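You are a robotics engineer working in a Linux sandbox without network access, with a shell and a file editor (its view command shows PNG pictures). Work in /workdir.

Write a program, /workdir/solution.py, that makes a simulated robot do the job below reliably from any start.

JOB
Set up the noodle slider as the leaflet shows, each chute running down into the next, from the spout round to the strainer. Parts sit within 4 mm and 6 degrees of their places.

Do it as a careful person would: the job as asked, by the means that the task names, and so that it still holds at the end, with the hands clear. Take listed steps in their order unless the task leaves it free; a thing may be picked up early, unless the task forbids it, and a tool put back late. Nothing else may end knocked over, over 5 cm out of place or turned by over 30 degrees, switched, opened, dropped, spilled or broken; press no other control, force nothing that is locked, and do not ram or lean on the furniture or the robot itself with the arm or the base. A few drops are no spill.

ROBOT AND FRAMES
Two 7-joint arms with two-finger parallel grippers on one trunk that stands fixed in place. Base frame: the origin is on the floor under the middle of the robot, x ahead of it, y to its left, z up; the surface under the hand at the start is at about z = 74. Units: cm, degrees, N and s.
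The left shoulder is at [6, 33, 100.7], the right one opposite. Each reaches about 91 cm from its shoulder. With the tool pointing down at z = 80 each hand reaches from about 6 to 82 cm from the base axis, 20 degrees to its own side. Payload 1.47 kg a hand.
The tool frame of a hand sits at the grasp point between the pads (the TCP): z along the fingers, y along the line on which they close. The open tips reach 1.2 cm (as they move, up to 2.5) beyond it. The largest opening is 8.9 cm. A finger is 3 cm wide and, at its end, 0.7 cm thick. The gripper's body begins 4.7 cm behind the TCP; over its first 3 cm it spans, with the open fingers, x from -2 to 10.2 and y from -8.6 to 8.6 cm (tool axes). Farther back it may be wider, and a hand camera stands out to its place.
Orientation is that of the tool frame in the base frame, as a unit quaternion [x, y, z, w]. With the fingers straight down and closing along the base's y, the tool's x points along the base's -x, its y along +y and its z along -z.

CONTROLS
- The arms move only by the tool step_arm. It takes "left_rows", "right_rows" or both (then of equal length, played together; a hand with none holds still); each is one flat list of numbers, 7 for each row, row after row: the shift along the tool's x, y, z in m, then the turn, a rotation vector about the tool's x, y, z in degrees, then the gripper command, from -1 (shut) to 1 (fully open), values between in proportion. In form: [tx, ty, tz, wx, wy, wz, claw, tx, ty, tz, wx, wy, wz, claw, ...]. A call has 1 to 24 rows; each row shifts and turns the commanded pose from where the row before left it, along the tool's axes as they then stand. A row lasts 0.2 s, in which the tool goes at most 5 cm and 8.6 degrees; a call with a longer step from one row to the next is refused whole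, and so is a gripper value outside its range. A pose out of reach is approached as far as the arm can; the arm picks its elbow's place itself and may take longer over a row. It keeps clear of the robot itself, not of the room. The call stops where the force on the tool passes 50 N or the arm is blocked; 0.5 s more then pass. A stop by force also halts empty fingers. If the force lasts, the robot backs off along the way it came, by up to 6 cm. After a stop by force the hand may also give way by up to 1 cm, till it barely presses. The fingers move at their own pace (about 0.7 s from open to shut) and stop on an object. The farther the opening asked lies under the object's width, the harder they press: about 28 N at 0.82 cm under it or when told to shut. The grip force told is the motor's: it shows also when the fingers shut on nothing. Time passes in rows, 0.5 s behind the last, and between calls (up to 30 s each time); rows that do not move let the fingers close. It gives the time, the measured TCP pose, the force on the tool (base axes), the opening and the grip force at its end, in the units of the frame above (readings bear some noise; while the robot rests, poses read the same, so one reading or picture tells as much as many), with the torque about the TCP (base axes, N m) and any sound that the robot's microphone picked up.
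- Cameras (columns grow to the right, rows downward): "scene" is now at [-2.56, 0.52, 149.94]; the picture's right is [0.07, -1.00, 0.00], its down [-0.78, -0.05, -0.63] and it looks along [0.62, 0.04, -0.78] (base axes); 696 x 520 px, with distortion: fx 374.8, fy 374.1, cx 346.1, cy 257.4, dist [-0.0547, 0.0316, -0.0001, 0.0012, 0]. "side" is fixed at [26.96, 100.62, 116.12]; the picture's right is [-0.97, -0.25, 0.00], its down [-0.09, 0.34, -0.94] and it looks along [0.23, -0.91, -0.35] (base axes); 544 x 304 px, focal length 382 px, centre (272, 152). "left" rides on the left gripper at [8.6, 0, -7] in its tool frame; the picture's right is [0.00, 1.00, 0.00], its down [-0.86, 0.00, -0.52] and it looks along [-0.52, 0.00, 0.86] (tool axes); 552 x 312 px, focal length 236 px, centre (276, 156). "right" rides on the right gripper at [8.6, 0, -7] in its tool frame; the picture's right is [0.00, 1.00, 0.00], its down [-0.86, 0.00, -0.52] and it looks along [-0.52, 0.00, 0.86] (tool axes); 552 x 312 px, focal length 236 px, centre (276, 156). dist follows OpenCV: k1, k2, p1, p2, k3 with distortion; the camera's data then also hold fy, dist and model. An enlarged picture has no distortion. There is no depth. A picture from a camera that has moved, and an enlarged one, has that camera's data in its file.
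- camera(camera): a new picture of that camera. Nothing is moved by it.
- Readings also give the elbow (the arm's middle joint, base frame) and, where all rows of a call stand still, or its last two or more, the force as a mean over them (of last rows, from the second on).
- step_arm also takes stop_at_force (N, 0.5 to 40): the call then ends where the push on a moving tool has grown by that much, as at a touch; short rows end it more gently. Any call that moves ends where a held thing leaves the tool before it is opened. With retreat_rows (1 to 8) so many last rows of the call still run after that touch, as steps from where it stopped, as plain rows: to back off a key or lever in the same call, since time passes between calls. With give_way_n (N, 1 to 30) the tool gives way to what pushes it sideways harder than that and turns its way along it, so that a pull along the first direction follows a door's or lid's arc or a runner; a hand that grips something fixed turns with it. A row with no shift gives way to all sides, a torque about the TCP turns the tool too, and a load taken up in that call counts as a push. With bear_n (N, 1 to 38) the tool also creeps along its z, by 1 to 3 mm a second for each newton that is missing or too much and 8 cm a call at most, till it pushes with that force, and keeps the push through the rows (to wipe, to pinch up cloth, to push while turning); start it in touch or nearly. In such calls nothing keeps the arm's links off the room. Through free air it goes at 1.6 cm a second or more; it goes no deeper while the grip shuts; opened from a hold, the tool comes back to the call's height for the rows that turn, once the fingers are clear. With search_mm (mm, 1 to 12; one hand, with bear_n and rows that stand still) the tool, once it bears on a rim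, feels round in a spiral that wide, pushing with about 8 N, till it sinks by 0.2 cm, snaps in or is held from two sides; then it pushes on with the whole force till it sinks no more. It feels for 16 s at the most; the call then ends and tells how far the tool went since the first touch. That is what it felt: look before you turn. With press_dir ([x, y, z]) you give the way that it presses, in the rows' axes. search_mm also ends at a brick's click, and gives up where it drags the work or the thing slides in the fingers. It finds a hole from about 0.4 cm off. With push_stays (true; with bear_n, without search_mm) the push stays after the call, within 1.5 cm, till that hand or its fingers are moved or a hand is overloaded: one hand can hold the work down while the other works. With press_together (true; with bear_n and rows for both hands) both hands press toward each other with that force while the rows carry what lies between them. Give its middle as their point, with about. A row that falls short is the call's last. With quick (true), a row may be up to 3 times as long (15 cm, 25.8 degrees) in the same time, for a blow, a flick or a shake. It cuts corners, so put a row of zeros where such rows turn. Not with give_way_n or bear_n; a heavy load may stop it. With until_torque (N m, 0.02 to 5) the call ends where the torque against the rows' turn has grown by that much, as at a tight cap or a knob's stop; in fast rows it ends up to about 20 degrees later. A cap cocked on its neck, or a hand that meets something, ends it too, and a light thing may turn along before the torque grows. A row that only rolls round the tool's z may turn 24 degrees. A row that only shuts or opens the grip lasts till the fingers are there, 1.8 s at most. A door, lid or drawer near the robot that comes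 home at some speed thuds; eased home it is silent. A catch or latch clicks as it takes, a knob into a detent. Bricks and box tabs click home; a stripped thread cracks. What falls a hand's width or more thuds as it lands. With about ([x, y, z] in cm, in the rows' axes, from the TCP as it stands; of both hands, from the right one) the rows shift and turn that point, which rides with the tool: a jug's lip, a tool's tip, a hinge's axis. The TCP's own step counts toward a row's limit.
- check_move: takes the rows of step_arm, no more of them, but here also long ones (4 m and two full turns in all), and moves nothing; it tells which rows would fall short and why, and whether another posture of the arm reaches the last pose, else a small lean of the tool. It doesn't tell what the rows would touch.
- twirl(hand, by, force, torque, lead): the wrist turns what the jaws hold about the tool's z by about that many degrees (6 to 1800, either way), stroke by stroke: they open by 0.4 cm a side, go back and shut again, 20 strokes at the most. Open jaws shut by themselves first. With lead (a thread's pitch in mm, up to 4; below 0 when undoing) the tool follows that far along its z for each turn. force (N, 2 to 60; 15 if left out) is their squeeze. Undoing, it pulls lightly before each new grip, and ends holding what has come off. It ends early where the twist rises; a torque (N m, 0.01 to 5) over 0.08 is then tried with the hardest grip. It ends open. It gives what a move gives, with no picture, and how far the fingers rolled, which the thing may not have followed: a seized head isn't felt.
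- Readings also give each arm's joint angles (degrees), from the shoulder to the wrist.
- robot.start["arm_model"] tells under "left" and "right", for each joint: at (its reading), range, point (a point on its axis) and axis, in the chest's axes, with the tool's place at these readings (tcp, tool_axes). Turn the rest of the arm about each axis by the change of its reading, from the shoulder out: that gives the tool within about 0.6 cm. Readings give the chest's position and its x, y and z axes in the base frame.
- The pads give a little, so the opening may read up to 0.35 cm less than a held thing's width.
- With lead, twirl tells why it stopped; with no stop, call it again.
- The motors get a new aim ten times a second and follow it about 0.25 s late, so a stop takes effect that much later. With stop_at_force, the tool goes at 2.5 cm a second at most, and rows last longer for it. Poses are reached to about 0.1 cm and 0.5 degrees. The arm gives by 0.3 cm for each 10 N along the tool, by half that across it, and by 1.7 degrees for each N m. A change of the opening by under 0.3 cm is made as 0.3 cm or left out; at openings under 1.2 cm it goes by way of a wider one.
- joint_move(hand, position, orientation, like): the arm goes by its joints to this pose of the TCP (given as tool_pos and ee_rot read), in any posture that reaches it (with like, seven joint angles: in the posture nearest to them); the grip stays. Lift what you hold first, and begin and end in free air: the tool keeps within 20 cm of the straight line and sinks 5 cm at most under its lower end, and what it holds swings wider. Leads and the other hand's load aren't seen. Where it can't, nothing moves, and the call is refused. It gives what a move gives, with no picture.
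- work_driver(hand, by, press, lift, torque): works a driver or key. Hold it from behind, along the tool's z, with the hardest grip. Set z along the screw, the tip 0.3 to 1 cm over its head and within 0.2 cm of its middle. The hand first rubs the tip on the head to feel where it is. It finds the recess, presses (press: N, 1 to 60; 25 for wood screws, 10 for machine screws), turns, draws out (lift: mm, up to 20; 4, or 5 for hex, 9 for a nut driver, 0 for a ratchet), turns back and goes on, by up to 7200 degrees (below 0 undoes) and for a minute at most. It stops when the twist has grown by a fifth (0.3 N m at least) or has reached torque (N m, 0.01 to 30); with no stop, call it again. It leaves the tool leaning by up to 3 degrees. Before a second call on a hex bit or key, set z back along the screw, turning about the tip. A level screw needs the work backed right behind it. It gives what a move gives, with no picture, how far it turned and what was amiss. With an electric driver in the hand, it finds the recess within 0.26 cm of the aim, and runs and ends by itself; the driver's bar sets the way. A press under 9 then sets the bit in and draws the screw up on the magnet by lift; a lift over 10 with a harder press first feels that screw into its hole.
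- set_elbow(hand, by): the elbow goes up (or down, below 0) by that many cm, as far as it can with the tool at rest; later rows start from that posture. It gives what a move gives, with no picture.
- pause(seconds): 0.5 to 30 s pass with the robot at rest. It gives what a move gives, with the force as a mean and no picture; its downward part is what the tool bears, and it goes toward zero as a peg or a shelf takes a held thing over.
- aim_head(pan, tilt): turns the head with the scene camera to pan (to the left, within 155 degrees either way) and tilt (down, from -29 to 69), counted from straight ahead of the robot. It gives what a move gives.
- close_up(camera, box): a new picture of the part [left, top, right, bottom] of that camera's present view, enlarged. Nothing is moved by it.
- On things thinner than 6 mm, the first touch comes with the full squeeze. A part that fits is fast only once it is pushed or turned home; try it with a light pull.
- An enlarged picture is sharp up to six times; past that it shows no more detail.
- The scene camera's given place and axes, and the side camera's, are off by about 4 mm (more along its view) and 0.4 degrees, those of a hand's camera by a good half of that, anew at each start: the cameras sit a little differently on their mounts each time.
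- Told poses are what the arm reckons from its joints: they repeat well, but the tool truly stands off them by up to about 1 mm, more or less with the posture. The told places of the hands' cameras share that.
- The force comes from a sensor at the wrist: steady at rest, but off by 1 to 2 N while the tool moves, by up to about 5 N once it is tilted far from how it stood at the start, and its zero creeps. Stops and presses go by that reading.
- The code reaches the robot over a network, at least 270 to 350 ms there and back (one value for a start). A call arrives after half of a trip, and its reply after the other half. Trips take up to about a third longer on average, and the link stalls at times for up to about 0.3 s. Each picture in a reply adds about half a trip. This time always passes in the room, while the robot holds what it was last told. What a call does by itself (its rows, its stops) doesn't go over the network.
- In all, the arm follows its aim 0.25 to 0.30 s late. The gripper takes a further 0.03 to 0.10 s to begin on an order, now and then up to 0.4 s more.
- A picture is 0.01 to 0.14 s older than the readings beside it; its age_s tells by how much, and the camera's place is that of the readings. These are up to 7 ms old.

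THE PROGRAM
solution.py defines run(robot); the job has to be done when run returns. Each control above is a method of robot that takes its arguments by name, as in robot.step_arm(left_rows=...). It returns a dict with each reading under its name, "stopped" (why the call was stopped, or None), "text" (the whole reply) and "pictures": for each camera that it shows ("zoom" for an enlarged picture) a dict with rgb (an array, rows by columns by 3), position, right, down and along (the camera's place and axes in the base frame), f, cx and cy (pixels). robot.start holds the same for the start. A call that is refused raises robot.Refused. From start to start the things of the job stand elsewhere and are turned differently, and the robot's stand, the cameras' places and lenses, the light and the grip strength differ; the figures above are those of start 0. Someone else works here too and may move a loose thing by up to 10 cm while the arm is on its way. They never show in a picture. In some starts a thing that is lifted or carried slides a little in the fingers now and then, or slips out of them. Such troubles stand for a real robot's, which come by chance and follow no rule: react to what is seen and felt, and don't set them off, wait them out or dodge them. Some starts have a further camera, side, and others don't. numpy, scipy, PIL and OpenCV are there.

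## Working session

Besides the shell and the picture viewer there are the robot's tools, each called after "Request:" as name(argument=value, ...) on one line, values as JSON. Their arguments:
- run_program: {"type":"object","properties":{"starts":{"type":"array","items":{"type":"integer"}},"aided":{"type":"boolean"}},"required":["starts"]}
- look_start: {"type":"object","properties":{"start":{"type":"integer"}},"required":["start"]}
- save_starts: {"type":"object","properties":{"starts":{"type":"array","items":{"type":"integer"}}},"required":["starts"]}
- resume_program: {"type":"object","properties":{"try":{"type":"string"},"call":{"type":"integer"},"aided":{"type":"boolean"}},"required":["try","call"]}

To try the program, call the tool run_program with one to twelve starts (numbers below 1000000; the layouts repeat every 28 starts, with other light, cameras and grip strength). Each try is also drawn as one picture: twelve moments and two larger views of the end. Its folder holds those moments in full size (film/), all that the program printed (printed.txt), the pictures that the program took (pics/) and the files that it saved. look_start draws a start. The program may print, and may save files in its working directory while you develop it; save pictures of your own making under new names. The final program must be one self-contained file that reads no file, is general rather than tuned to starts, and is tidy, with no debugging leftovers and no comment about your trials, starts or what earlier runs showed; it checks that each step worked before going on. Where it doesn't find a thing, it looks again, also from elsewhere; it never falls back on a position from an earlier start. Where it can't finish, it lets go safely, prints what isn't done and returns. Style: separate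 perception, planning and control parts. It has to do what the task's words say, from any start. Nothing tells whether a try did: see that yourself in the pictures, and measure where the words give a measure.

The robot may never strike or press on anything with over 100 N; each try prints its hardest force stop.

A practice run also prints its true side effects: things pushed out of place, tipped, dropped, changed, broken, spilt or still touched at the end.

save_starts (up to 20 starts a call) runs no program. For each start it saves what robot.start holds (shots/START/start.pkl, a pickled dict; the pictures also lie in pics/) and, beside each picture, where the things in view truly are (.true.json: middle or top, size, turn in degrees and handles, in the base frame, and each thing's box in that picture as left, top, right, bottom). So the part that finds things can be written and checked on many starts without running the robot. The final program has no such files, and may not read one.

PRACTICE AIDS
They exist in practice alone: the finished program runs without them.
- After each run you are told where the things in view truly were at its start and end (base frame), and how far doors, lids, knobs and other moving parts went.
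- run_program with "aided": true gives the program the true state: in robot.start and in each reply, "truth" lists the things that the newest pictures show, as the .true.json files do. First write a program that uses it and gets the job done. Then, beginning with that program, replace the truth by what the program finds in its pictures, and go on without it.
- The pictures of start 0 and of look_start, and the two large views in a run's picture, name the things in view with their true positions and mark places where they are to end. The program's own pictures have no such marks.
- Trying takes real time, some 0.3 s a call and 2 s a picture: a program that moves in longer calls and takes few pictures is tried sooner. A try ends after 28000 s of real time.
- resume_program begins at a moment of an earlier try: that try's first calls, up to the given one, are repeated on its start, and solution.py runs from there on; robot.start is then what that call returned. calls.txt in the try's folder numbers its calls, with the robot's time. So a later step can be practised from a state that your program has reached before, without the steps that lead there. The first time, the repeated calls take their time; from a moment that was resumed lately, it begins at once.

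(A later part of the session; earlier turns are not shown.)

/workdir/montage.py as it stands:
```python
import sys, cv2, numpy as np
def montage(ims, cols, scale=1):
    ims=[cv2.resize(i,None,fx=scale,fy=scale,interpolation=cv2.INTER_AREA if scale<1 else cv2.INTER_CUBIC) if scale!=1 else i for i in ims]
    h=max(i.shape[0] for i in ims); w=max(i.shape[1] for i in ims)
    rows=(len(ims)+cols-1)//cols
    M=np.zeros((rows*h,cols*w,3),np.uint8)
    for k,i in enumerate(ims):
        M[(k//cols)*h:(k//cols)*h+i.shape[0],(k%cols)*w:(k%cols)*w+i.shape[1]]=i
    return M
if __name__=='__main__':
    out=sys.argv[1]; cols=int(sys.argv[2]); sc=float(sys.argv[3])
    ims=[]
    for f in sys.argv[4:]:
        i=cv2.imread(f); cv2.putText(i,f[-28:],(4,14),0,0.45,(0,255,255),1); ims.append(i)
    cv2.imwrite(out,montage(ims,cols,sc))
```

```bash
cd /workdir && cat src/60* && cat dbg_a.py debug_tail.py build.sh t5.py
```

```text
# ------------------------------------------------------------------- the job

PARKING = {side: shift(30, y, 112) @ turn(Z, 180) @ DOWN for side, y in (("left", 53), ("right", -53))}
HEAD_PANS, HEAD_TILT = (3.0, 18.0, -14.0), 52.0
ATTEMPTS = 7


def poke_rounds(play):
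    """Offsets at which to try a part on its seat: the aim itself, then a sunflower pattern round it."""
    count = 28 if play < 0.12 else 14
    offsets = [0.55 * play * np.sqrt(k) * turn(Z, 137.5 * k)[:3, 0] for k in range(count)]
    return [offsets[:1]] + [offsets[k:k + 7] for k in range(0, count, 7)]


class Job:
    def __init__(self, robot):
        self.link = Link(robot)
        self.arms = {side: Arm(self.link, side) for side in SHOULDERS}
        self.eyes = Eyes(self.link, self.arms)
        self.scene = Scene(leaflet_steps())
        self.setbacks = Counter()         # by step
        self.tried = []                   # the transfers that were begun

    # Getting about

    def obstacles(self, *but):
        return Obstacles(self.scene.placed(*but), self.scene.table)

    def travel(self, arm, goal):
        route = plan_route(arm.side, arm.pose, goal, arm.load, self.obstacles())
        if route is None:
            raise Trouble(f"the {arm.side} hand has no clear way")
        arm.move(*route)
        arm.raise_elbow()

    def park(self, arm):
        if distance_between(arm.pose, PARKING[arm.side]) > 2:
            arm.raise_elbow()
            self.travel(arm, PARKING[arm.side])

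    def back_off(self, arm):
        """Frees the hand from what it was at when a step was broken off."""
        if arm.thing is not None:
            arm.slide((arm.thing.kind.entry + 2.5) * Z, pace=0.8)
        elif distance_between(arm.pose, PARKING[arm.side]) > 2:
            if arm.opening < arm.width + 0.2:
                arm.set_opening(arm.width + 1.0)
            if self.obstacles().least_gap(arm.side, [arm.pose], arm.load) < 2:
                arm.slide(-4 * arm.pose[:3, 2], pace=1.2)

    # Looking

    def scene_views(self):
        middle = np.array([50, 0, TABLE + 3]) if self.scene.base.pose is None else self.scene.base.centre
        return [self.eyes.view("scene")] + [self.eyes.view_of("scene", middle + (3, y, 0), 25) for y in (-32, 5, 38)]

    def survey(self, thorough=False):
        """Looks over the table with the hands out of the way; for what is lost, it looks from elsewhere too."""
        def wanting():
            return any(thing.lost for thing in (self.scene.base, *self.scene.parts))

        for arm in self.arms.values():
            self.park(arm)
        for pan in HEAD_PANS:
            self.link.call("aim_head", pan=pan, tilt=HEAD_TILT)
            self.scene.update(self.scene_views())
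            if not wanting():
                return
        if self.scene.base.lost:
            raise Trouble("the base is nowhere to be seen")
        for arm in self.arms.values():
            for point in self.lookouts(arm) if thorough and arm.thing is None else ():
                for tool in plan_viewpoints(arm.side, point, 36, 2, self.obstacles()):
                    if wanting():
                        self.travel(arm, tool)
                        self.scene.look_for_parts([self.eyes.view(arm.side)])
            self.park(arm)

    def lookouts(self, arm):
        """Points of the table for this hand to look at, first those near where a lost part was last seen."""
        sign, last = np.sign(SHOULDERS[arm.side][1]), [p.centre for p in self.scene.parts if p.lost and p.pose is not None]
        points = [np.array([x, sign * y, self.scene.table]) for x, y in ((62, 38), (62, 10), (40, 35), (42, 5))]
        return sorted(points, key=lambda point: min((np.linalg.norm(point - centre) for centre in last), default=0))

    def calibrate(self):
        """Finds the errors of the cameras' mounts, and the table's height, from views of the base."""
        base, poses = self.scene.base, []
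        others = self.scene.bodies(base)
        for side, arm in self.arms.items():
            cameras, fits = [], []
            for tool in plan_viewpoints(side, base.centre, 31, 4, self.obstacles()):
                self.travel(arm, tool)
                view = self.eyes.view(side)
                fit = fit_pose([view], BASE.shape, base.pose, (0.7, 0.7, 0.5, 0.6, 0.6, 1), others)
                if fit.quality > 0.6:
                    cameras.append(view.pose)
                    fits.append(fit)
            if len(fits) < 2:
                raise Trouble("the base doesn't show well")
            error, pose = solve_mount(cameras, fits, upright(base.pose), (1, 1, 0.15, 0.03, 0.03, 2), (0.3, 0.3))
            self.eyes.errors[side] = self.eyes.errors[side] @ error
            poses.append(pose)
            self.park(arm)
        self.scene.rebase(upright(np.mean(poses, axis=0)))
        self.eyes.view("scene")
        view = self.eyes.view_of("scene", base.centre, 15)
        fit = fit_pose([view], BASE.shape, base.pose, (0.8, 0.8, 0.8, 0.6, 0.6, 1), others)
        if fit.quality > 0.6:
            error, _ = solve_mount([view.pose], [fit], base.pose, np.full(6, 0.01), (0.5, 0.45))
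            self.eyes.errors["scene"] = self.eyes.errors["scene"] @ error

    def measure(self, arm, thing, spread, lookalikes=False):
        if not self.scene.measure(thing, self.eyes.views_of(arm.side, thing.kind, thing.pose), spread, lookalikes):
            raise Trouble(f"the {thing.name} isn't where it should be")

    def measure_hold(self, arm):
        """Sees how the held part sits in the fingers; tells whether it showed."""
        views = self.eyes.views_of(arm.side, arm.thing.kind, arm.pose @ arm.hold)
        hold = self.scene.measure_hold(arm.thing.kind, views, self.eyes.tool_in(arm.side, views[0]), arm.hold)
        if hold is not None:
            arm.hold = hold
        return hold is not None

    def measure_seat(self, arm, step):
        """Looks past the held part at its seat, from both sides, with the hand turned as it will set it in."""
        carrier, place = self.scene.carrier_of(step), step.kind.nearest(self.scene.place_of(step), arm.transfer.goal)
        seat = apply(place, (0, 0, step.kind.entry / 2))
        corners = apply(carrier.pose, carrier.kind.shape.corners)
        landmarks = corners[np.linalg.norm(corners - seat, axis=1) < 3.8]
        above = shift(z=step.kind.entry + 2.5) @ place @ invert(arm.hold)
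        nearby = [thing.body for thing in self.scene.placed() if np.linalg.norm(thing.centre - seat) < 22]
        glances = plan_glances(arm.side, above, arm.load, landmarks, self.obstacles(), nearby)
        views = []
        for tool in sorted(glances, key=lambda tool: distance_between(tool, arm.pose)):
            self.travel(arm, tool)
            views.append(self.eyes.view_of(arm.side, seat, 4.5))
        if not self.scene.measure_seat(step, views, seat):
            raise Trouble(f"the seat for the {step.name} isn't where it should be")

    # Moving parts

    def best_transfer(self, thing, goals, arm=None):
        """Once a hand is over the thing, grasps that it comes to by a small move are preferred."""
        def cost(transfer):
            again = sum(t.thing is thing and t.side == transfer.side and t.grasp is transfer.grasp for t in self.tried)
            return transfer.cost + again + (angle_between(thing.pose @ transfer.grasp.pose, arm.pose) / 60 if arm else 0)

        obstacles = self.obstacles(thing)
        transfers = plan_transfers(thing, goals, obstacles, [arm.side] if arm else SHOULDERS)
        return next((t for t in sorted(transfers, key=cost)[:8] if can_carry(t, obstacles)), None)

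    def approach(self, transfer, goals):
        """Brings the hand over the part, looks at it from there, and gives the transfer that suits it."""
        arm, thing = self.arms[transfer.side], transfer.thing
        for look in range(5):
            hover = thing.pose @ transfer.grasp.pose @ shift(z=-HOVER)
            arm.opening = transfer.opening
            if look and distance_between(hover, arm.pose) < 2 and angle_between(hover, arm.pose) < 12:
                arm.move(hover)
                return transfer
            self.travel(arm, hover)
            self.measure(arm, thing, (0.35, 0.35, 0.12, 0.3, 0.3, 10), lookalikes=look == 0)
            transfer = self.best_transfer(thing, goals, arm)
            if transfer is None:
                raise Trouble(f"the {arm.side} hand has no grasp for the {thing.name}")
        raise Trouble(f"the {thing.name} doesn't stay in its place")

    def take(self, transfer, goals):
        self.tried.append(transfer)
        transfer = self.approach(transfer, goals)
        arm, thing = self.arms[transfer.side], transfer.thing
        if arm.feel(thing.pose @ transfer.grasp.pose, force=6, pace=0.5):
            raise Trouble(f"the fingers met something over the {thing.name}")
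        self.measure(arm, thing, (0.2, 0.2, 0.1, 0.3, 0.3, 2))
        if distance_between(arm.pose, thing.pose @ transfer.grasp.pose) > 0.08:
            arm.move(thing.pose @ transfer.grasp.pose)
        arm.grip(transfer)
        arm.move(shift(z=thing.kind.entry + 2.5) @ arm.pose, pace=0.8)
        return arm

    def set_in(self, arm, goal):
        """Brings the held part to the goal, from straight above; where it doesn't go in, it feels round."""
        kind, name = arm.thing.kind, arm.thing.name
        self.measure_hold(arm)
        self.travel(arm, shift(z=kind.entry + 2.0) @ goal @ invert(arm.hold))
        for offsets in poke_rounds(kind.play):
            if not self.measure_hold(arm):
                raise Trouble(f"the {name} doesn't show well in the fingers")
            tool = goal @ invert(arm.hold)
            if self.obstacles().least_gap(arm.side, [tool], Load(arm.width)) < 0.01:
                raise Trouble(f"the fingers have no room to set the {name} in")
            arm.move(shift(z=kind.entry + 0.9) @ tool, pace=0.8)
            if any(arm.poke(goal[:3, 3] + offset, kind.entry) for offset in offsets):
                self.measure_hold(arm)
                miss = invert(goal) @ arm.pose @ arm.hold
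                if miss[2, 3] < 0.5 and tilt_of(miss) < 3.5:
                    return
                arm.slide((kind.entry + 1.0) * Z, pace=0.4)
        raise Trouble(f"the {name} doesn't go in")

    def let_go(self, arm):
        width, thing = arm.width, arm.part_with()
        obstacles = self.obstacles(thing)
        for extra in (1.6, 1.0, 0.6, 0.4):
            if obstacles.least_gap(arm.side, straight_in(arm.pose), Load(width + extra)) > 0.3:
                break
        arm.set_opening(width + extra)
        arm.move(arm.pose @ shift(z=-2.5), arm.pose @ shift(z=-HOVER), pace=1.2)
        return thing

    def put_back(self, arm):
        self.set_in(arm, arm.thing.pose)
        self.let_go(arm)

    def fetch(self, step):
        """Takes up a part for the step and gives the arm that holds it. Where no grasp serves both to take
        it and to set it in, it first sets the part down another way round."""
        parts, goals = rank_parts(self.scene, step), goals_of(self.scene, step)
        if not parts:
            raise Trouble("the part is nowhere to be seen")
        for part in parts:
            if transfer := self.best_transfer(part, goals):
                return self.take(transfer, goals)
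        for part in parts:
            for stopover in plan_stopovers(self.scene, part, goals):
                if transfer := self.best_transfer(part, [stopover]):
                    arm = self.take(transfer, [stopover])
                    self.set_in(arm, stopover)
                    self.let_go(arm)
                    return None
        raise Trouble("no grasp takes the part to its place")

    def mount(self, step):
        arm = next((arm for arm in self.arms.values() if arm.thing), None)
        if arm and (self.setbacks[step] % 2 == 0 or arm.thing.kind is not step.kind):
            return self.put_back(arm)
        arm = arm or self.fetch(step)
        if arm is None:
            return
        self.measure_seat(arm, step)
        self.set_in(arm, step.kind.nearest(self.scene.place_of(step), arm.transfer.goal))
        part = self.let_go(arm)
        part.pose = part.pose @ step.sag
        self.measure(arm, part, (0.25, 0.25, 0.3, 1.5, 1.5, 3))
        if not self.scene.sits_right(step, part.pose):
            raise Trouble(f"the {part.name} doesn't sit right")
        part.pose, part.step = part.kind.nearest(part.pose, self.scene.base.pose @ step.place), step

    # From start to end

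    def prepare(self):
        for arm in self.arms.values():
            arm.slide(max(107 - arm.pose[2, 3], 0) * Z, pace=3)
            arm.jump(PARKING[arm.side])
        self.survey()
        self.calibrate()

    def assemble(self):
        """Takes the steps in their order, looking over the table before each and after the last."""
        step = self.scene.steps[0]
        for _ in range(ATTEMPTS * len(self.scene.steps)):
            try:
                self.survey(thorough=True)
                if not self.scene.undone():
                    return
                step = self.scene.undone()[0]
                self.mount(step)
            except Trouble as trouble:
                print(f"At the {step.name}: {trouble}.")
                self.setbacks[step] += 1
                if self.setbacks[step] == ATTEMPTS:
                    return
                for arm in self.arms.values():
                    with suppress(Trouble):
                        self.back_off(arm)

    def finish(self):
        for arm in self.arms.values():
            with suppress(Trouble):
                if arm.thing:
                    self.put_back(arm)
                self.park(arm)
        undone = ", ".join(step.name for step in self.scene.undone())
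        print(f"Not done: {undone}." if undone else "The noodle slider is set up.")


def run(robot):
    job = Job(robot)
    try:
        job.prepare()
        job.assemble()
    except Trouble as trouble:
        print(f"Giving up: {trouble}.")
    job.finish()
_SHAPES = {"base": BASE, "holder": HOLDER, "leaflet": LEAFLET, "carton": CARTON, "riser": RISER, "cup": CUP, "strainer": STRAINER, "pump": PUMP, "chute": CHUTE, "spout": SPOUT, **{f"p{k}": p for k, p in enumerate(PILLARS)}}
def _name(shape):
    for n, k in _SHAPES.items():
        if k.shape is shape: return n
    return round(float(np.abs(shape.corners[:, 1]).min() * 2), 1)
_fit_pose = fit_pose
_last = [None]
def fit_pose(views, shape, guess, spread, others=(), axes=None):
    fit = _fit_pose(views, shape, guess, spread, others, axes)
    fit.record = dict(views=[v.number for v in views], shape=_name(shape), guess=guess, spread=spread, others=[(_name(s), p) for s, p in others],
                      screens=[[(_name(s), p) for s, p in v.screens] for v in views], axes=axes, pose=fit.pose, quality=fit.quality, support=fit.support, firmness=fit.firmness, stage=_stage[-1])
    _LOG.append(("fit", fit.record)); _last[0] = fit
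    return fit
_credit = credit
def credit(views, shape, fit, others):
    c = _credit(views, shape, fit, others); _last[0] = fit; fit.record["credit"] = c
    return c
_stage = [""]
_out = open("detail.txt", "w")
def _say(*a):
    print(*a, file=_out, flush=True)
def _staged(cls, name):
    old = getattr(cls, name)
    def new(self, *a, **k):
        _stage.append(name)
        try: return old(self, *a, **k)
        finally: _stage.pop()
    setattr(cls, name, new)
_init = Trouble.__init__
def _trouble(self, text):
    _say("   !! call", _calls[0], text); _init(self, text)
Trouble.__init__ = _trouble
def _delta(a, b): return "d%s r%s" % (b[:3, 3] - a[:3, 3], rotation_vector(b @ invert(a)).round(1))
def _fitline(tag):
    f = _last[0]; r = f.record
    _say("  ", tag, "v", r["views"], "q %.2f f %.2f s %.2f c %.2f" % (f.quality, f.firmness, f.support, r.get("credit", -1)), _delta(r["guess"], f.pose))
_calls = [0]
def _called(self, reply, control, **k):
    _calls[0] += 1
    if reply.get("stopped"): _say("   stop at call", _calls[0], reply["stopped"])
    if control == "set_elbow": _say("   elbow by %.1f" % k["by"], _posture(_job[0].arms[k["hand"]]))
    if "truth" in reply: _LOG.append(("truth", _calls[0], reply["truth"]))
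    if _calls[0] % 100 == 0: _pk.dump(_LOG, open("log.pkl", "wb"))
_wrap(Link, "call", _called)
_job = [None]
_wrap(Job, "__init__", lambda self, r, robot: _job.__setitem__(0, self))
_old_update = Scene.update
def _show(t): return (t.name[:9], *np.round(t.centre, 1).tolist(), round(heading(t.pose[:, 0])), round(tilt_of(t.pose)))
def _update(self, views):
    before = {t: t.pose for t in self.fixtures + self.parts}
    _old_update(self, views)
    _say("   survey v", views[0].number, "lost", [t.name for t in before if t.lost], "changed", [_show(t) for t in before if t.pose is not before[t]])
Scene.update = _update
_wrap(Scene, "review", lambda self, r, thing, views: thing.lost and _fitline("review lost " + thing.name))
_wrap(Scene, "look_for_parts", lambda self, r, views: _say("   lookout v", views[0].number, "lost", [t.name for t in self.parts if t.lost]))
def _cal(self, r):
    _say(*[(c, e[:3, 3], rotation_vector(e)) for c, e in self.eyes.errors.items()], self.scene.base.pose[:3, 3], heading(self.scene.base.pose[:, 0]))
_wrap(Job, "calibrate", _cal)
_old_mount = Job.mount
def _mount(self, step):
    _say("==", step.name, "call", _calls[0], "t", self.link.readings["clock"]); _old_mount(self, step)
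Job.mount = _mount
_wrap(Scene, "measure", lambda self, r, *a, **k: _fitline("measure"))
_wrap(Scene, "measure_hold", lambda self, r, *a, **k: _fitline("hold"))
_wrap(Scene, "measure_seat", lambda self, r, *a, **k: _fitline("seat"))
_wrap(Job, "approach", lambda self, t, *a: _say("   plan", t.side, "cost %.1f lean %.0f" % (t.cost, 180 - tilt_of(t.grasp.pose)), _posture(self.arms[t.side])))
def _posture(arm):
    p = postures(arm.side, arm.pose)
    return "J %s model J7 %.0f elbow off %.0f" % (np.round(arm.link.readings[arm.side + "_joint angles"]).astype(int), p.joints[0, 6], np.linalg.norm(p.links[0, 0] - arm.link.readings[arm.side + "_elbow"]))
_wrap(Job, "let_go", lambda self, r, arm: _say("   left at", _posture(arm)))
_wrap(Arm, "set_opening", lambda self, r, o: _say("   opening %.2f ->" % o, self.width, "F", self.link.readings[self.side + "_contact_force"], "call", _calls[0]))
_wrap(Arm, "feel", lambda self, r, goal, **k: r and _say("   feel", r, _delta(goal, self.pose), "F", self.link.readings[self.side + "_contact_force"], "M", self.link.readings[self.side + "_moment"]))
_trace = []
_wrap(Arm, "lower_onto", lambda self, r, point, goal: (_trace.clear(), _trace.append(apply(self.pose, point) - goal)))
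_wrap(Arm, "slide", lambda self, r, *a, **k: _trace.append(round(float(self.force[2]), 1)))
_wrap(Arm, "poke", lambda self, r, target, entry: _say("   poke", r, apply(self.pose, self.hold[:3, 3]) - target, *_trace))
def _sits(self, r, step, pose):
    if _stage[-1] != "find":
        place = step.kind.nearest(self.place_of(step) @ step.sag, pose)
        _say("   SITS", r, apply(pose, step.kind.shape.centre) - apply(place, step.kind.shape.centre), rotation_vector(pose @ invert(place)).round(1))
_wrap(Scene, "sits_right", _sits)
for _n in ("review", "find", "measure", "measure_hold", "measure_seat"): _staged(Scene, _n)
_staged(Job, "calibrate")


# ---- debug hooks (practice only)
import pickle as _pk, time as _tm, traceback as _tb
np.set_printoptions(precision=2, suppress=True, linewidth=200)
_LOG = []
def _wrap(cls, name, after):
    old = getattr(cls, name)
    def new(self, *a, **k):
        r = old(self, *a, **k); after(self, r, *a, **k); return r
    setattr(cls, name, new)
_N = [0]
def _saw(self, view, camera, box=None):
    _N[0] += 1; view.number = _N[0]
    cv2.imwrite(f"v{_N[0]:03d}.png", np.ascontiguousarray(view.rgb[:, :, ::-1]).astype(np.uint8))
    _LOG.append(("view", _N[0], camera, view.focal, view.middle, view.pose, view.tone, self.errors[camera].copy()))
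_wrap(Eyes, "view", _saw)
_run = run
def run(robot):
    t = _tm.time()
    try:
        _run(robot)
    except Exception:
        print(_tb.format_exc()[-350:]); _tb.print_exc(file=open("trace.txt", "w"))
    _pk.dump(_LOG, open("log.pkl", "wb"))
    print("real", round(_tm.time() - t), "cpu", round(_tm.process_time()))
#!/bin/bash
cd /workdir; cat src/*.py > solution.py; for f in "$@"; do cat $f >> solution.py; done; python -c "import solution" && wc -l solution.py
from dev import *
import sys
def true_scene(st):
    sc=Scene(leaflet_steps())
    for t in true_things(st):
        m=next(x for x in sc.fixtures+sc.parts if x.kind is t.kind and x.pose is None); m.pose,m.lost=t.pose,False
    c=sc.fixtures[1]; c.pose,c.lost=shift(sc.base.pose[0,3]+33.4,-54.9,74)@turn(Z,88),False
    return sc
def fakejob(sc):
    j=Job.__new__(Job); j.scene=sc; j.tried=[]; return j
if __name__=='__main__':
  for st in map(int,sys.argv[1:]):
    sc=true_scene(st); job=fakejob(sc); line=[]; t0=time.time()
    for step in sc.steps:
        parts=rank_parts(sc,step); goals=goals_of(sc,step)
        if not parts:
            p=next(x for x in sc.parts if x.kind is step.kind and x.step is None); p.pose,p.step,p.lost=sc.base.pose@step.place,step,False; line.append('-'); continue
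        tr=next((t for p in parts if (t:=job.best_transfer(p,goals))),None); tag=''
        if tr is None:
            for p in parts:
                so=plan_stopovers(sc,p,goals)
                if so: p.pose=so[0]; tr=job.best_transfer(p,goals); tag='STOP'; break
        if tr is None: line.append('NONE'); p=parts[0]; p.pose,p.step=sc.base.pose@step.place,step; continue
        r=plan_route(tr.side,PARKING[tr.side],tr.thing.pose@tr.grasp.pose@shift(z=-HOVER),Load(tr.opening),job.obstacles())
        line.append('%s%s%.1f/%.0f%s%s'%(tag,tr.side[0],tr.cost,180-tilt_of(tr.grasp.pose),'' if tr.opening-tr.grasp.width>2 else 'n','' if r else 'NOROUTE'))
        tr.thing.pose,tr.thing.step=tr.goal,step
    print(st,*line,'t%.0f'%(time.time()-t0),flush=True)
```

View /workdir/start0/pics/000_scene.png

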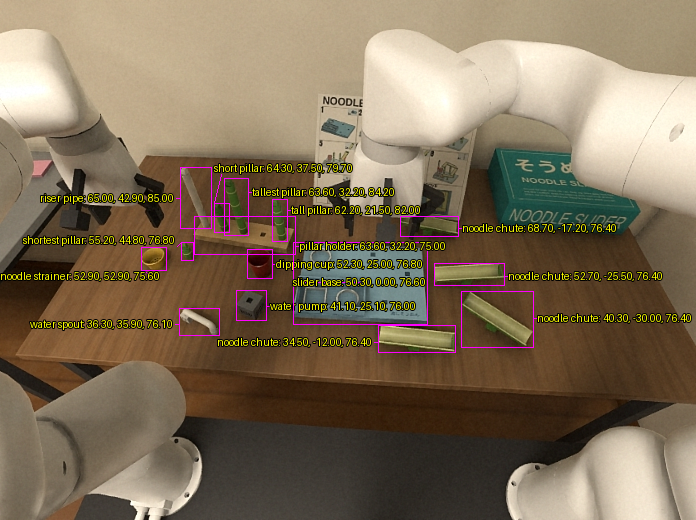

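```bash
cd /workdir && cat dev.py ed.py sh.py && ls && ls tries | tail -20
```

```text
import glob,json,pickle,time,os
for _f in sorted(glob.glob('/workdir/src/*.py')):
    if os.path.basename(_f)<os.environ.get('UPTO','99'): exec(compile(open(_f).read(),_f,'exec'))
from montage import montage
np.set_printoptions(precision=2,suppress=True,linewidth=200)
def load(f): return pickle.load(open(f,'rb'))
def undist(p):
    if 'dist' not in p: return p
    K=np.array([[p['f'],0,p['cx']-.5],[0,p['fy'],p['cy']-.5],[0,0,1]]); K2=K.copy(); K2[1,1]=p['f']
    return {**p,'rgb':cv2.undistort(p['rgb'],K,np.array(p['dist']),None,K2)}
def mkview(p,corr=np.eye(4)):
    if isinstance(p,str): p=load(p)
    p=undist(p); return View(p,camera_pose(p)@corr,table_tone(p['rgb'],TABLE_TONE))
def overlay(v,bodies,others=(),scale=1.0,text=''):
    im=cv2.resize(np.ascontiguousarray(v.rgb[:,:,::-1].clip(0,255).astype(np.uint8)),None,fx=scale,fy=scale,interpolation=cv2.INTER_CUBIC)
    for S,T in bodies:
        pts=visible_edges(v,S,T,others)[0]
        for u in v.project(apply(T,pts)): cv2.circle(im,tuple(np.round(((u+.5)*scale-.5)*8).astype(int).tolist()),4,(255,0,255),-1,cv2.LINE_AA,3)
    cv2.putText(im,text,(4,14),0,.45,(0,255,255),1)
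    return im
def truth(st):
    d={}
    for f in glob.glob(f'/workdir/shots/{st}/pics/*.true.json'):
        for t in json.load(open(f))['things']: d[(t['name'],tuple(t['centre']))]=t
    return list(d.values())
def tpose(t,S):
    return shift(t['centre'][0],t['centre'][1],t['foot_top_z'][0])@turn(Z,t['yaw'])@shift(-S.centre[0],-S.centre[1])
KINDS={'shortest pillar':PILLARS[0],'short pillar':PILLARS[1],'tall pillar':PILLARS[2],'tallest pillar':PILLARS[3],'noodle chute':CHUTE,'water pump':PUMP,'noodle strainer':STRAINER,'dipping cup':CUP,'riser pipe':RISER,'water spout':SPOUT,'slider base':BASE,'pillar holder':HOLDER,'slider leaflet':LEAFLET}
def true_things(st): return [Thing(t['name'],KINDS[t['name']],tpose(t,KINDS[t['name']].shape)) for t in truth(st)]
def run_views(d):
    out={}
    for e in load(f'runs/{d}/log.pkl'):
        if e[0]=='view':
            _,n,cam,f,mid,pose,tone,err=e
            v=View({'rgb':cv2.imread(f'runs/{d}/v{n:03d}.png')[:,:,::-1],'f':f,'cx':mid[0]+.5,'cy':mid[1]+.5},pose,tone); v.camera=cam; v.error=err; out[n]=v
    return out
SH={"base": BASE, "holder": HOLDER, "leaflet": LEAFLET, "carton": CARTON, "riser": RISER, "cup": CUP, "strainer": STRAINER, "pump": PUMP, "chute": CHUTE, "spout": SPOUT, **{f"p{k}": p for k, p in enumerate(PILLARS)}}
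def shp(n): return SH[n].shape if isinstance(n,str) else finger_shape(n)
def run_fits(d): return [e[1] for e in load(f'runs/{d}/log.pkl') if e[0]=='fit']
def unpack(r,V):
    vs=[V[n] for n in r['views']]
    for v,s in zip(vs,r['screens']): v.screens=[(shp(n),p) for n,p in s]
    return vs,shp(r['shape']),[(shp(n),p) for n,p in r['others']]
def sub(f,a,b):
    import glob
    f=glob.glob(f'/workdir/src/{f}*')[0] if f[0].isdigit() else f
    s=open(f).read(); assert s.count(a)==1,(f,a,s.count(a)); open(f,'w').write(s.replace(a,b))
def between(f,a,b,new):
    import glob
    f=glob.glob(f'/workdir/src/{f}*')[0] if f[0].isdigit() else f
    s=open(f).read(); assert s.count(a)==1,(f,a,s.count(a)); i=s.index(a); j=s.index(b,i+1) if b else len(s); open(f,'w').write(s[:i]+new+s[j:])
from dev import *
import sys
ims=[]
for a in sys.argv[2:]:
    d,ns=a.split(':'); d='0%s_start%s'%tuple(d.split('/')); V=run_views(d); F=run_fits(d)
    for n in map(int,ns.split(',')):
        rs=[r for r in F if n in r['views'] and r['stage']!='update']
        if not rs: ims.append(overlay(V[n],[],text=str(n))); continue
        r=max(rs,key=lambda r:r['support']); vs,S,o=unpack(r,V)
        ims.append(overlay(V[n],[(S,r['pose'])],o,text='%d %s %s q%.2f c%.2f'%(n,r['stage'],r['shape'],r['quality'],r.get('credit',-1))))
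cv2.imwrite('tmp/m1.png',montage(ims,int(sys.argv[1])))
build.sh
dbg_a.py
debug_tail.py
detail.txt
dev.py
dev_fit.py
dev_models.py
e1.py
e2.py
e3.py
e4.py
ed.py
errs.py
exp1.py
exp2.py
exp3.py
lib0.py
lib1.py
montage.py
npk.py
pics
pokes.py
py
rect.py
runs
sh.py
shapefit.py
shots
show.py
slips.py
solution.py
src
start0
t1.py
t10.py
t2.py
t3.py
t4.py
t5.py
t6.py
t7.py
t8.py
t9.py
tmp
tr.pyls: cannot access 'tries': No such file or directory
```

```bash
cd /workdir && ls runs | tail -15; grep -h "stop at call" runs/023*/detail.txt | sed 's/call [0-9]*//' | cut -c1-200 | sort | uniq -c | sort -rn | head -20; python -c "import scipy,sys; print(scipy.__version__, sys.version)"; grep -h "poke" runs/023_start3/detail.txt | head -20
```

```text
021_start7
022_start2
022_start5
023_start0
023_start1
023_start10
023_start11
023_start12
023_start13
023_start3
023_start4
023_start5
023_start7
023_start8
023_start9
      2    stop at  stopped in row 13 (left hand): the held thing left the tool; the commanded pose is now the measured one
      1    stop at  stopped in row 8 (right hand): the held thing left the tool; the commanded pose is now the measured one
      1    stop at  stopped in row 7 (right hand): the held thing left the tool; the commanded pose is now the measured one
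      1    stop at  stopped in row 5 (left hand): the force on the tool passed its limit at 50 N (the readings are from after the stop); the commanded pose is now the measured one
      1    stop at  stopped in row 4 (right hand): the held thing left the tool; the commanded pose is now the measured one
      1    stop at  stopped in row 4 (left hand): the held thing left the tool; the commanded pose is now the measured one
      1    stop at  stopped in row 14 (left hand): the held thing left the tool; the commanded pose is now the measured one
      1    stop at  stopped in row 14 (left hand): the force on the tool changed by as much as was asked; the commanded pose now lies on the row's line, as far along as the tool got
1.16.1 3.13.15 (main, Aug  5 2026, 12:25:43) [GCC 15.3.0]
   poke True [ 0.12 -0.   -0.06] [ 0.01  0.03 -0.02] 0.1 0.2 0.2 5.3 9.0 12.5 5.4
   poke True [ 0.06 -0.06  0.02] [ 0.   -0.01  0.08] 2.4 0.7 1.4 7.8 11.4 3.1
   poke True [ 0.03 -0.04 -0.04] [ 0.02 -0.06  0.07] -1.0 -0.7 -0.9 -1.1 3.0 8.3 12.8 0.0
   poke True [ 0.12 -0.06  0.11] [-0.01 -0.02 -0.04] 0.0 1.8 1.6 1.3 1.8 1.8 4.2 13.7 -1.3
   poke True [ 0.15 -0.16  0.  ] [-0.01 -0.    0.05] -0.5 -0.5 -0.7 -0.6 -0.5 -0.8 0.6 5.3 8.1 12.4 4.5
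   poke True [ 0.18 -0.23  0.11] [-0.03  0.01  0.03] -0.8 -0.6 -0.7 -0.6 -0.7 -0.6 2.8 6.9 9.5 13.1 4.6
   poke True [ 0.12 -0.04  0.03] [ 0.01 -0.   -0.06] -0.2 0.7 -0.3 -0.5 -0.4 0.1 3.2 6.5 9.9 13.3 5.9
   poke True [ 0.04 -0.06  0.02] [-0.02  0.06 -0.04] -0.2 -0.3 -0.6 -0.6 -0.6 -0.2 3.6 9.4 12.4 3.7
   poke True [ 0.03 -0.05 -0.03] [ 0.04 -0.03  0.06] -0.6 -0.8 -0.4 -0.2 -0.5 -0.1 2.6 8.1 12.1 2.5
   poke True [ 0.04 -0.1  -0.11] [-0.03 -0.05 -0.02] -0.3 -0.8 -0.8 -0.6 -0.8 -0.6 1.1 5.3 8.4 12.9 4.9
   poke False [-0.05  0.02  2.03] [0.01 0.02 0.05] -1.4 1.5 5.6 -1.3
   poke False [-0.03  0.02  2.07] [ 0.02 -0.01 -0.02] -0.9 3.1 -0.9
   poke False [0.01 0.04 2.08] [ 0.02 -0.02 -0.05] -0.5 3.1 -1.2
   poke True [ 0.06  0.08 -0.07] [-0.03  0.02  0.03] -0.7 -1.2 -0.9 -0.9 -0.6 -1.1 1.7 5.1 10.6 1.8
   poke True [ 0.16 -0.15  0.11] [ 0.01  0.   -0.02] -0.4 -0.6 -0.5 -0.2 -0.4 0.2 3.4 7.8 10.8 4.4
   poke True [ 0.02 -0.02 -0.15] [-0.05 -0.06  0.06] -0.3 -0.4 -0.4 -0.2 -0.2 -0.4 -0.2 3.4 6.2 10.6 3.3
```

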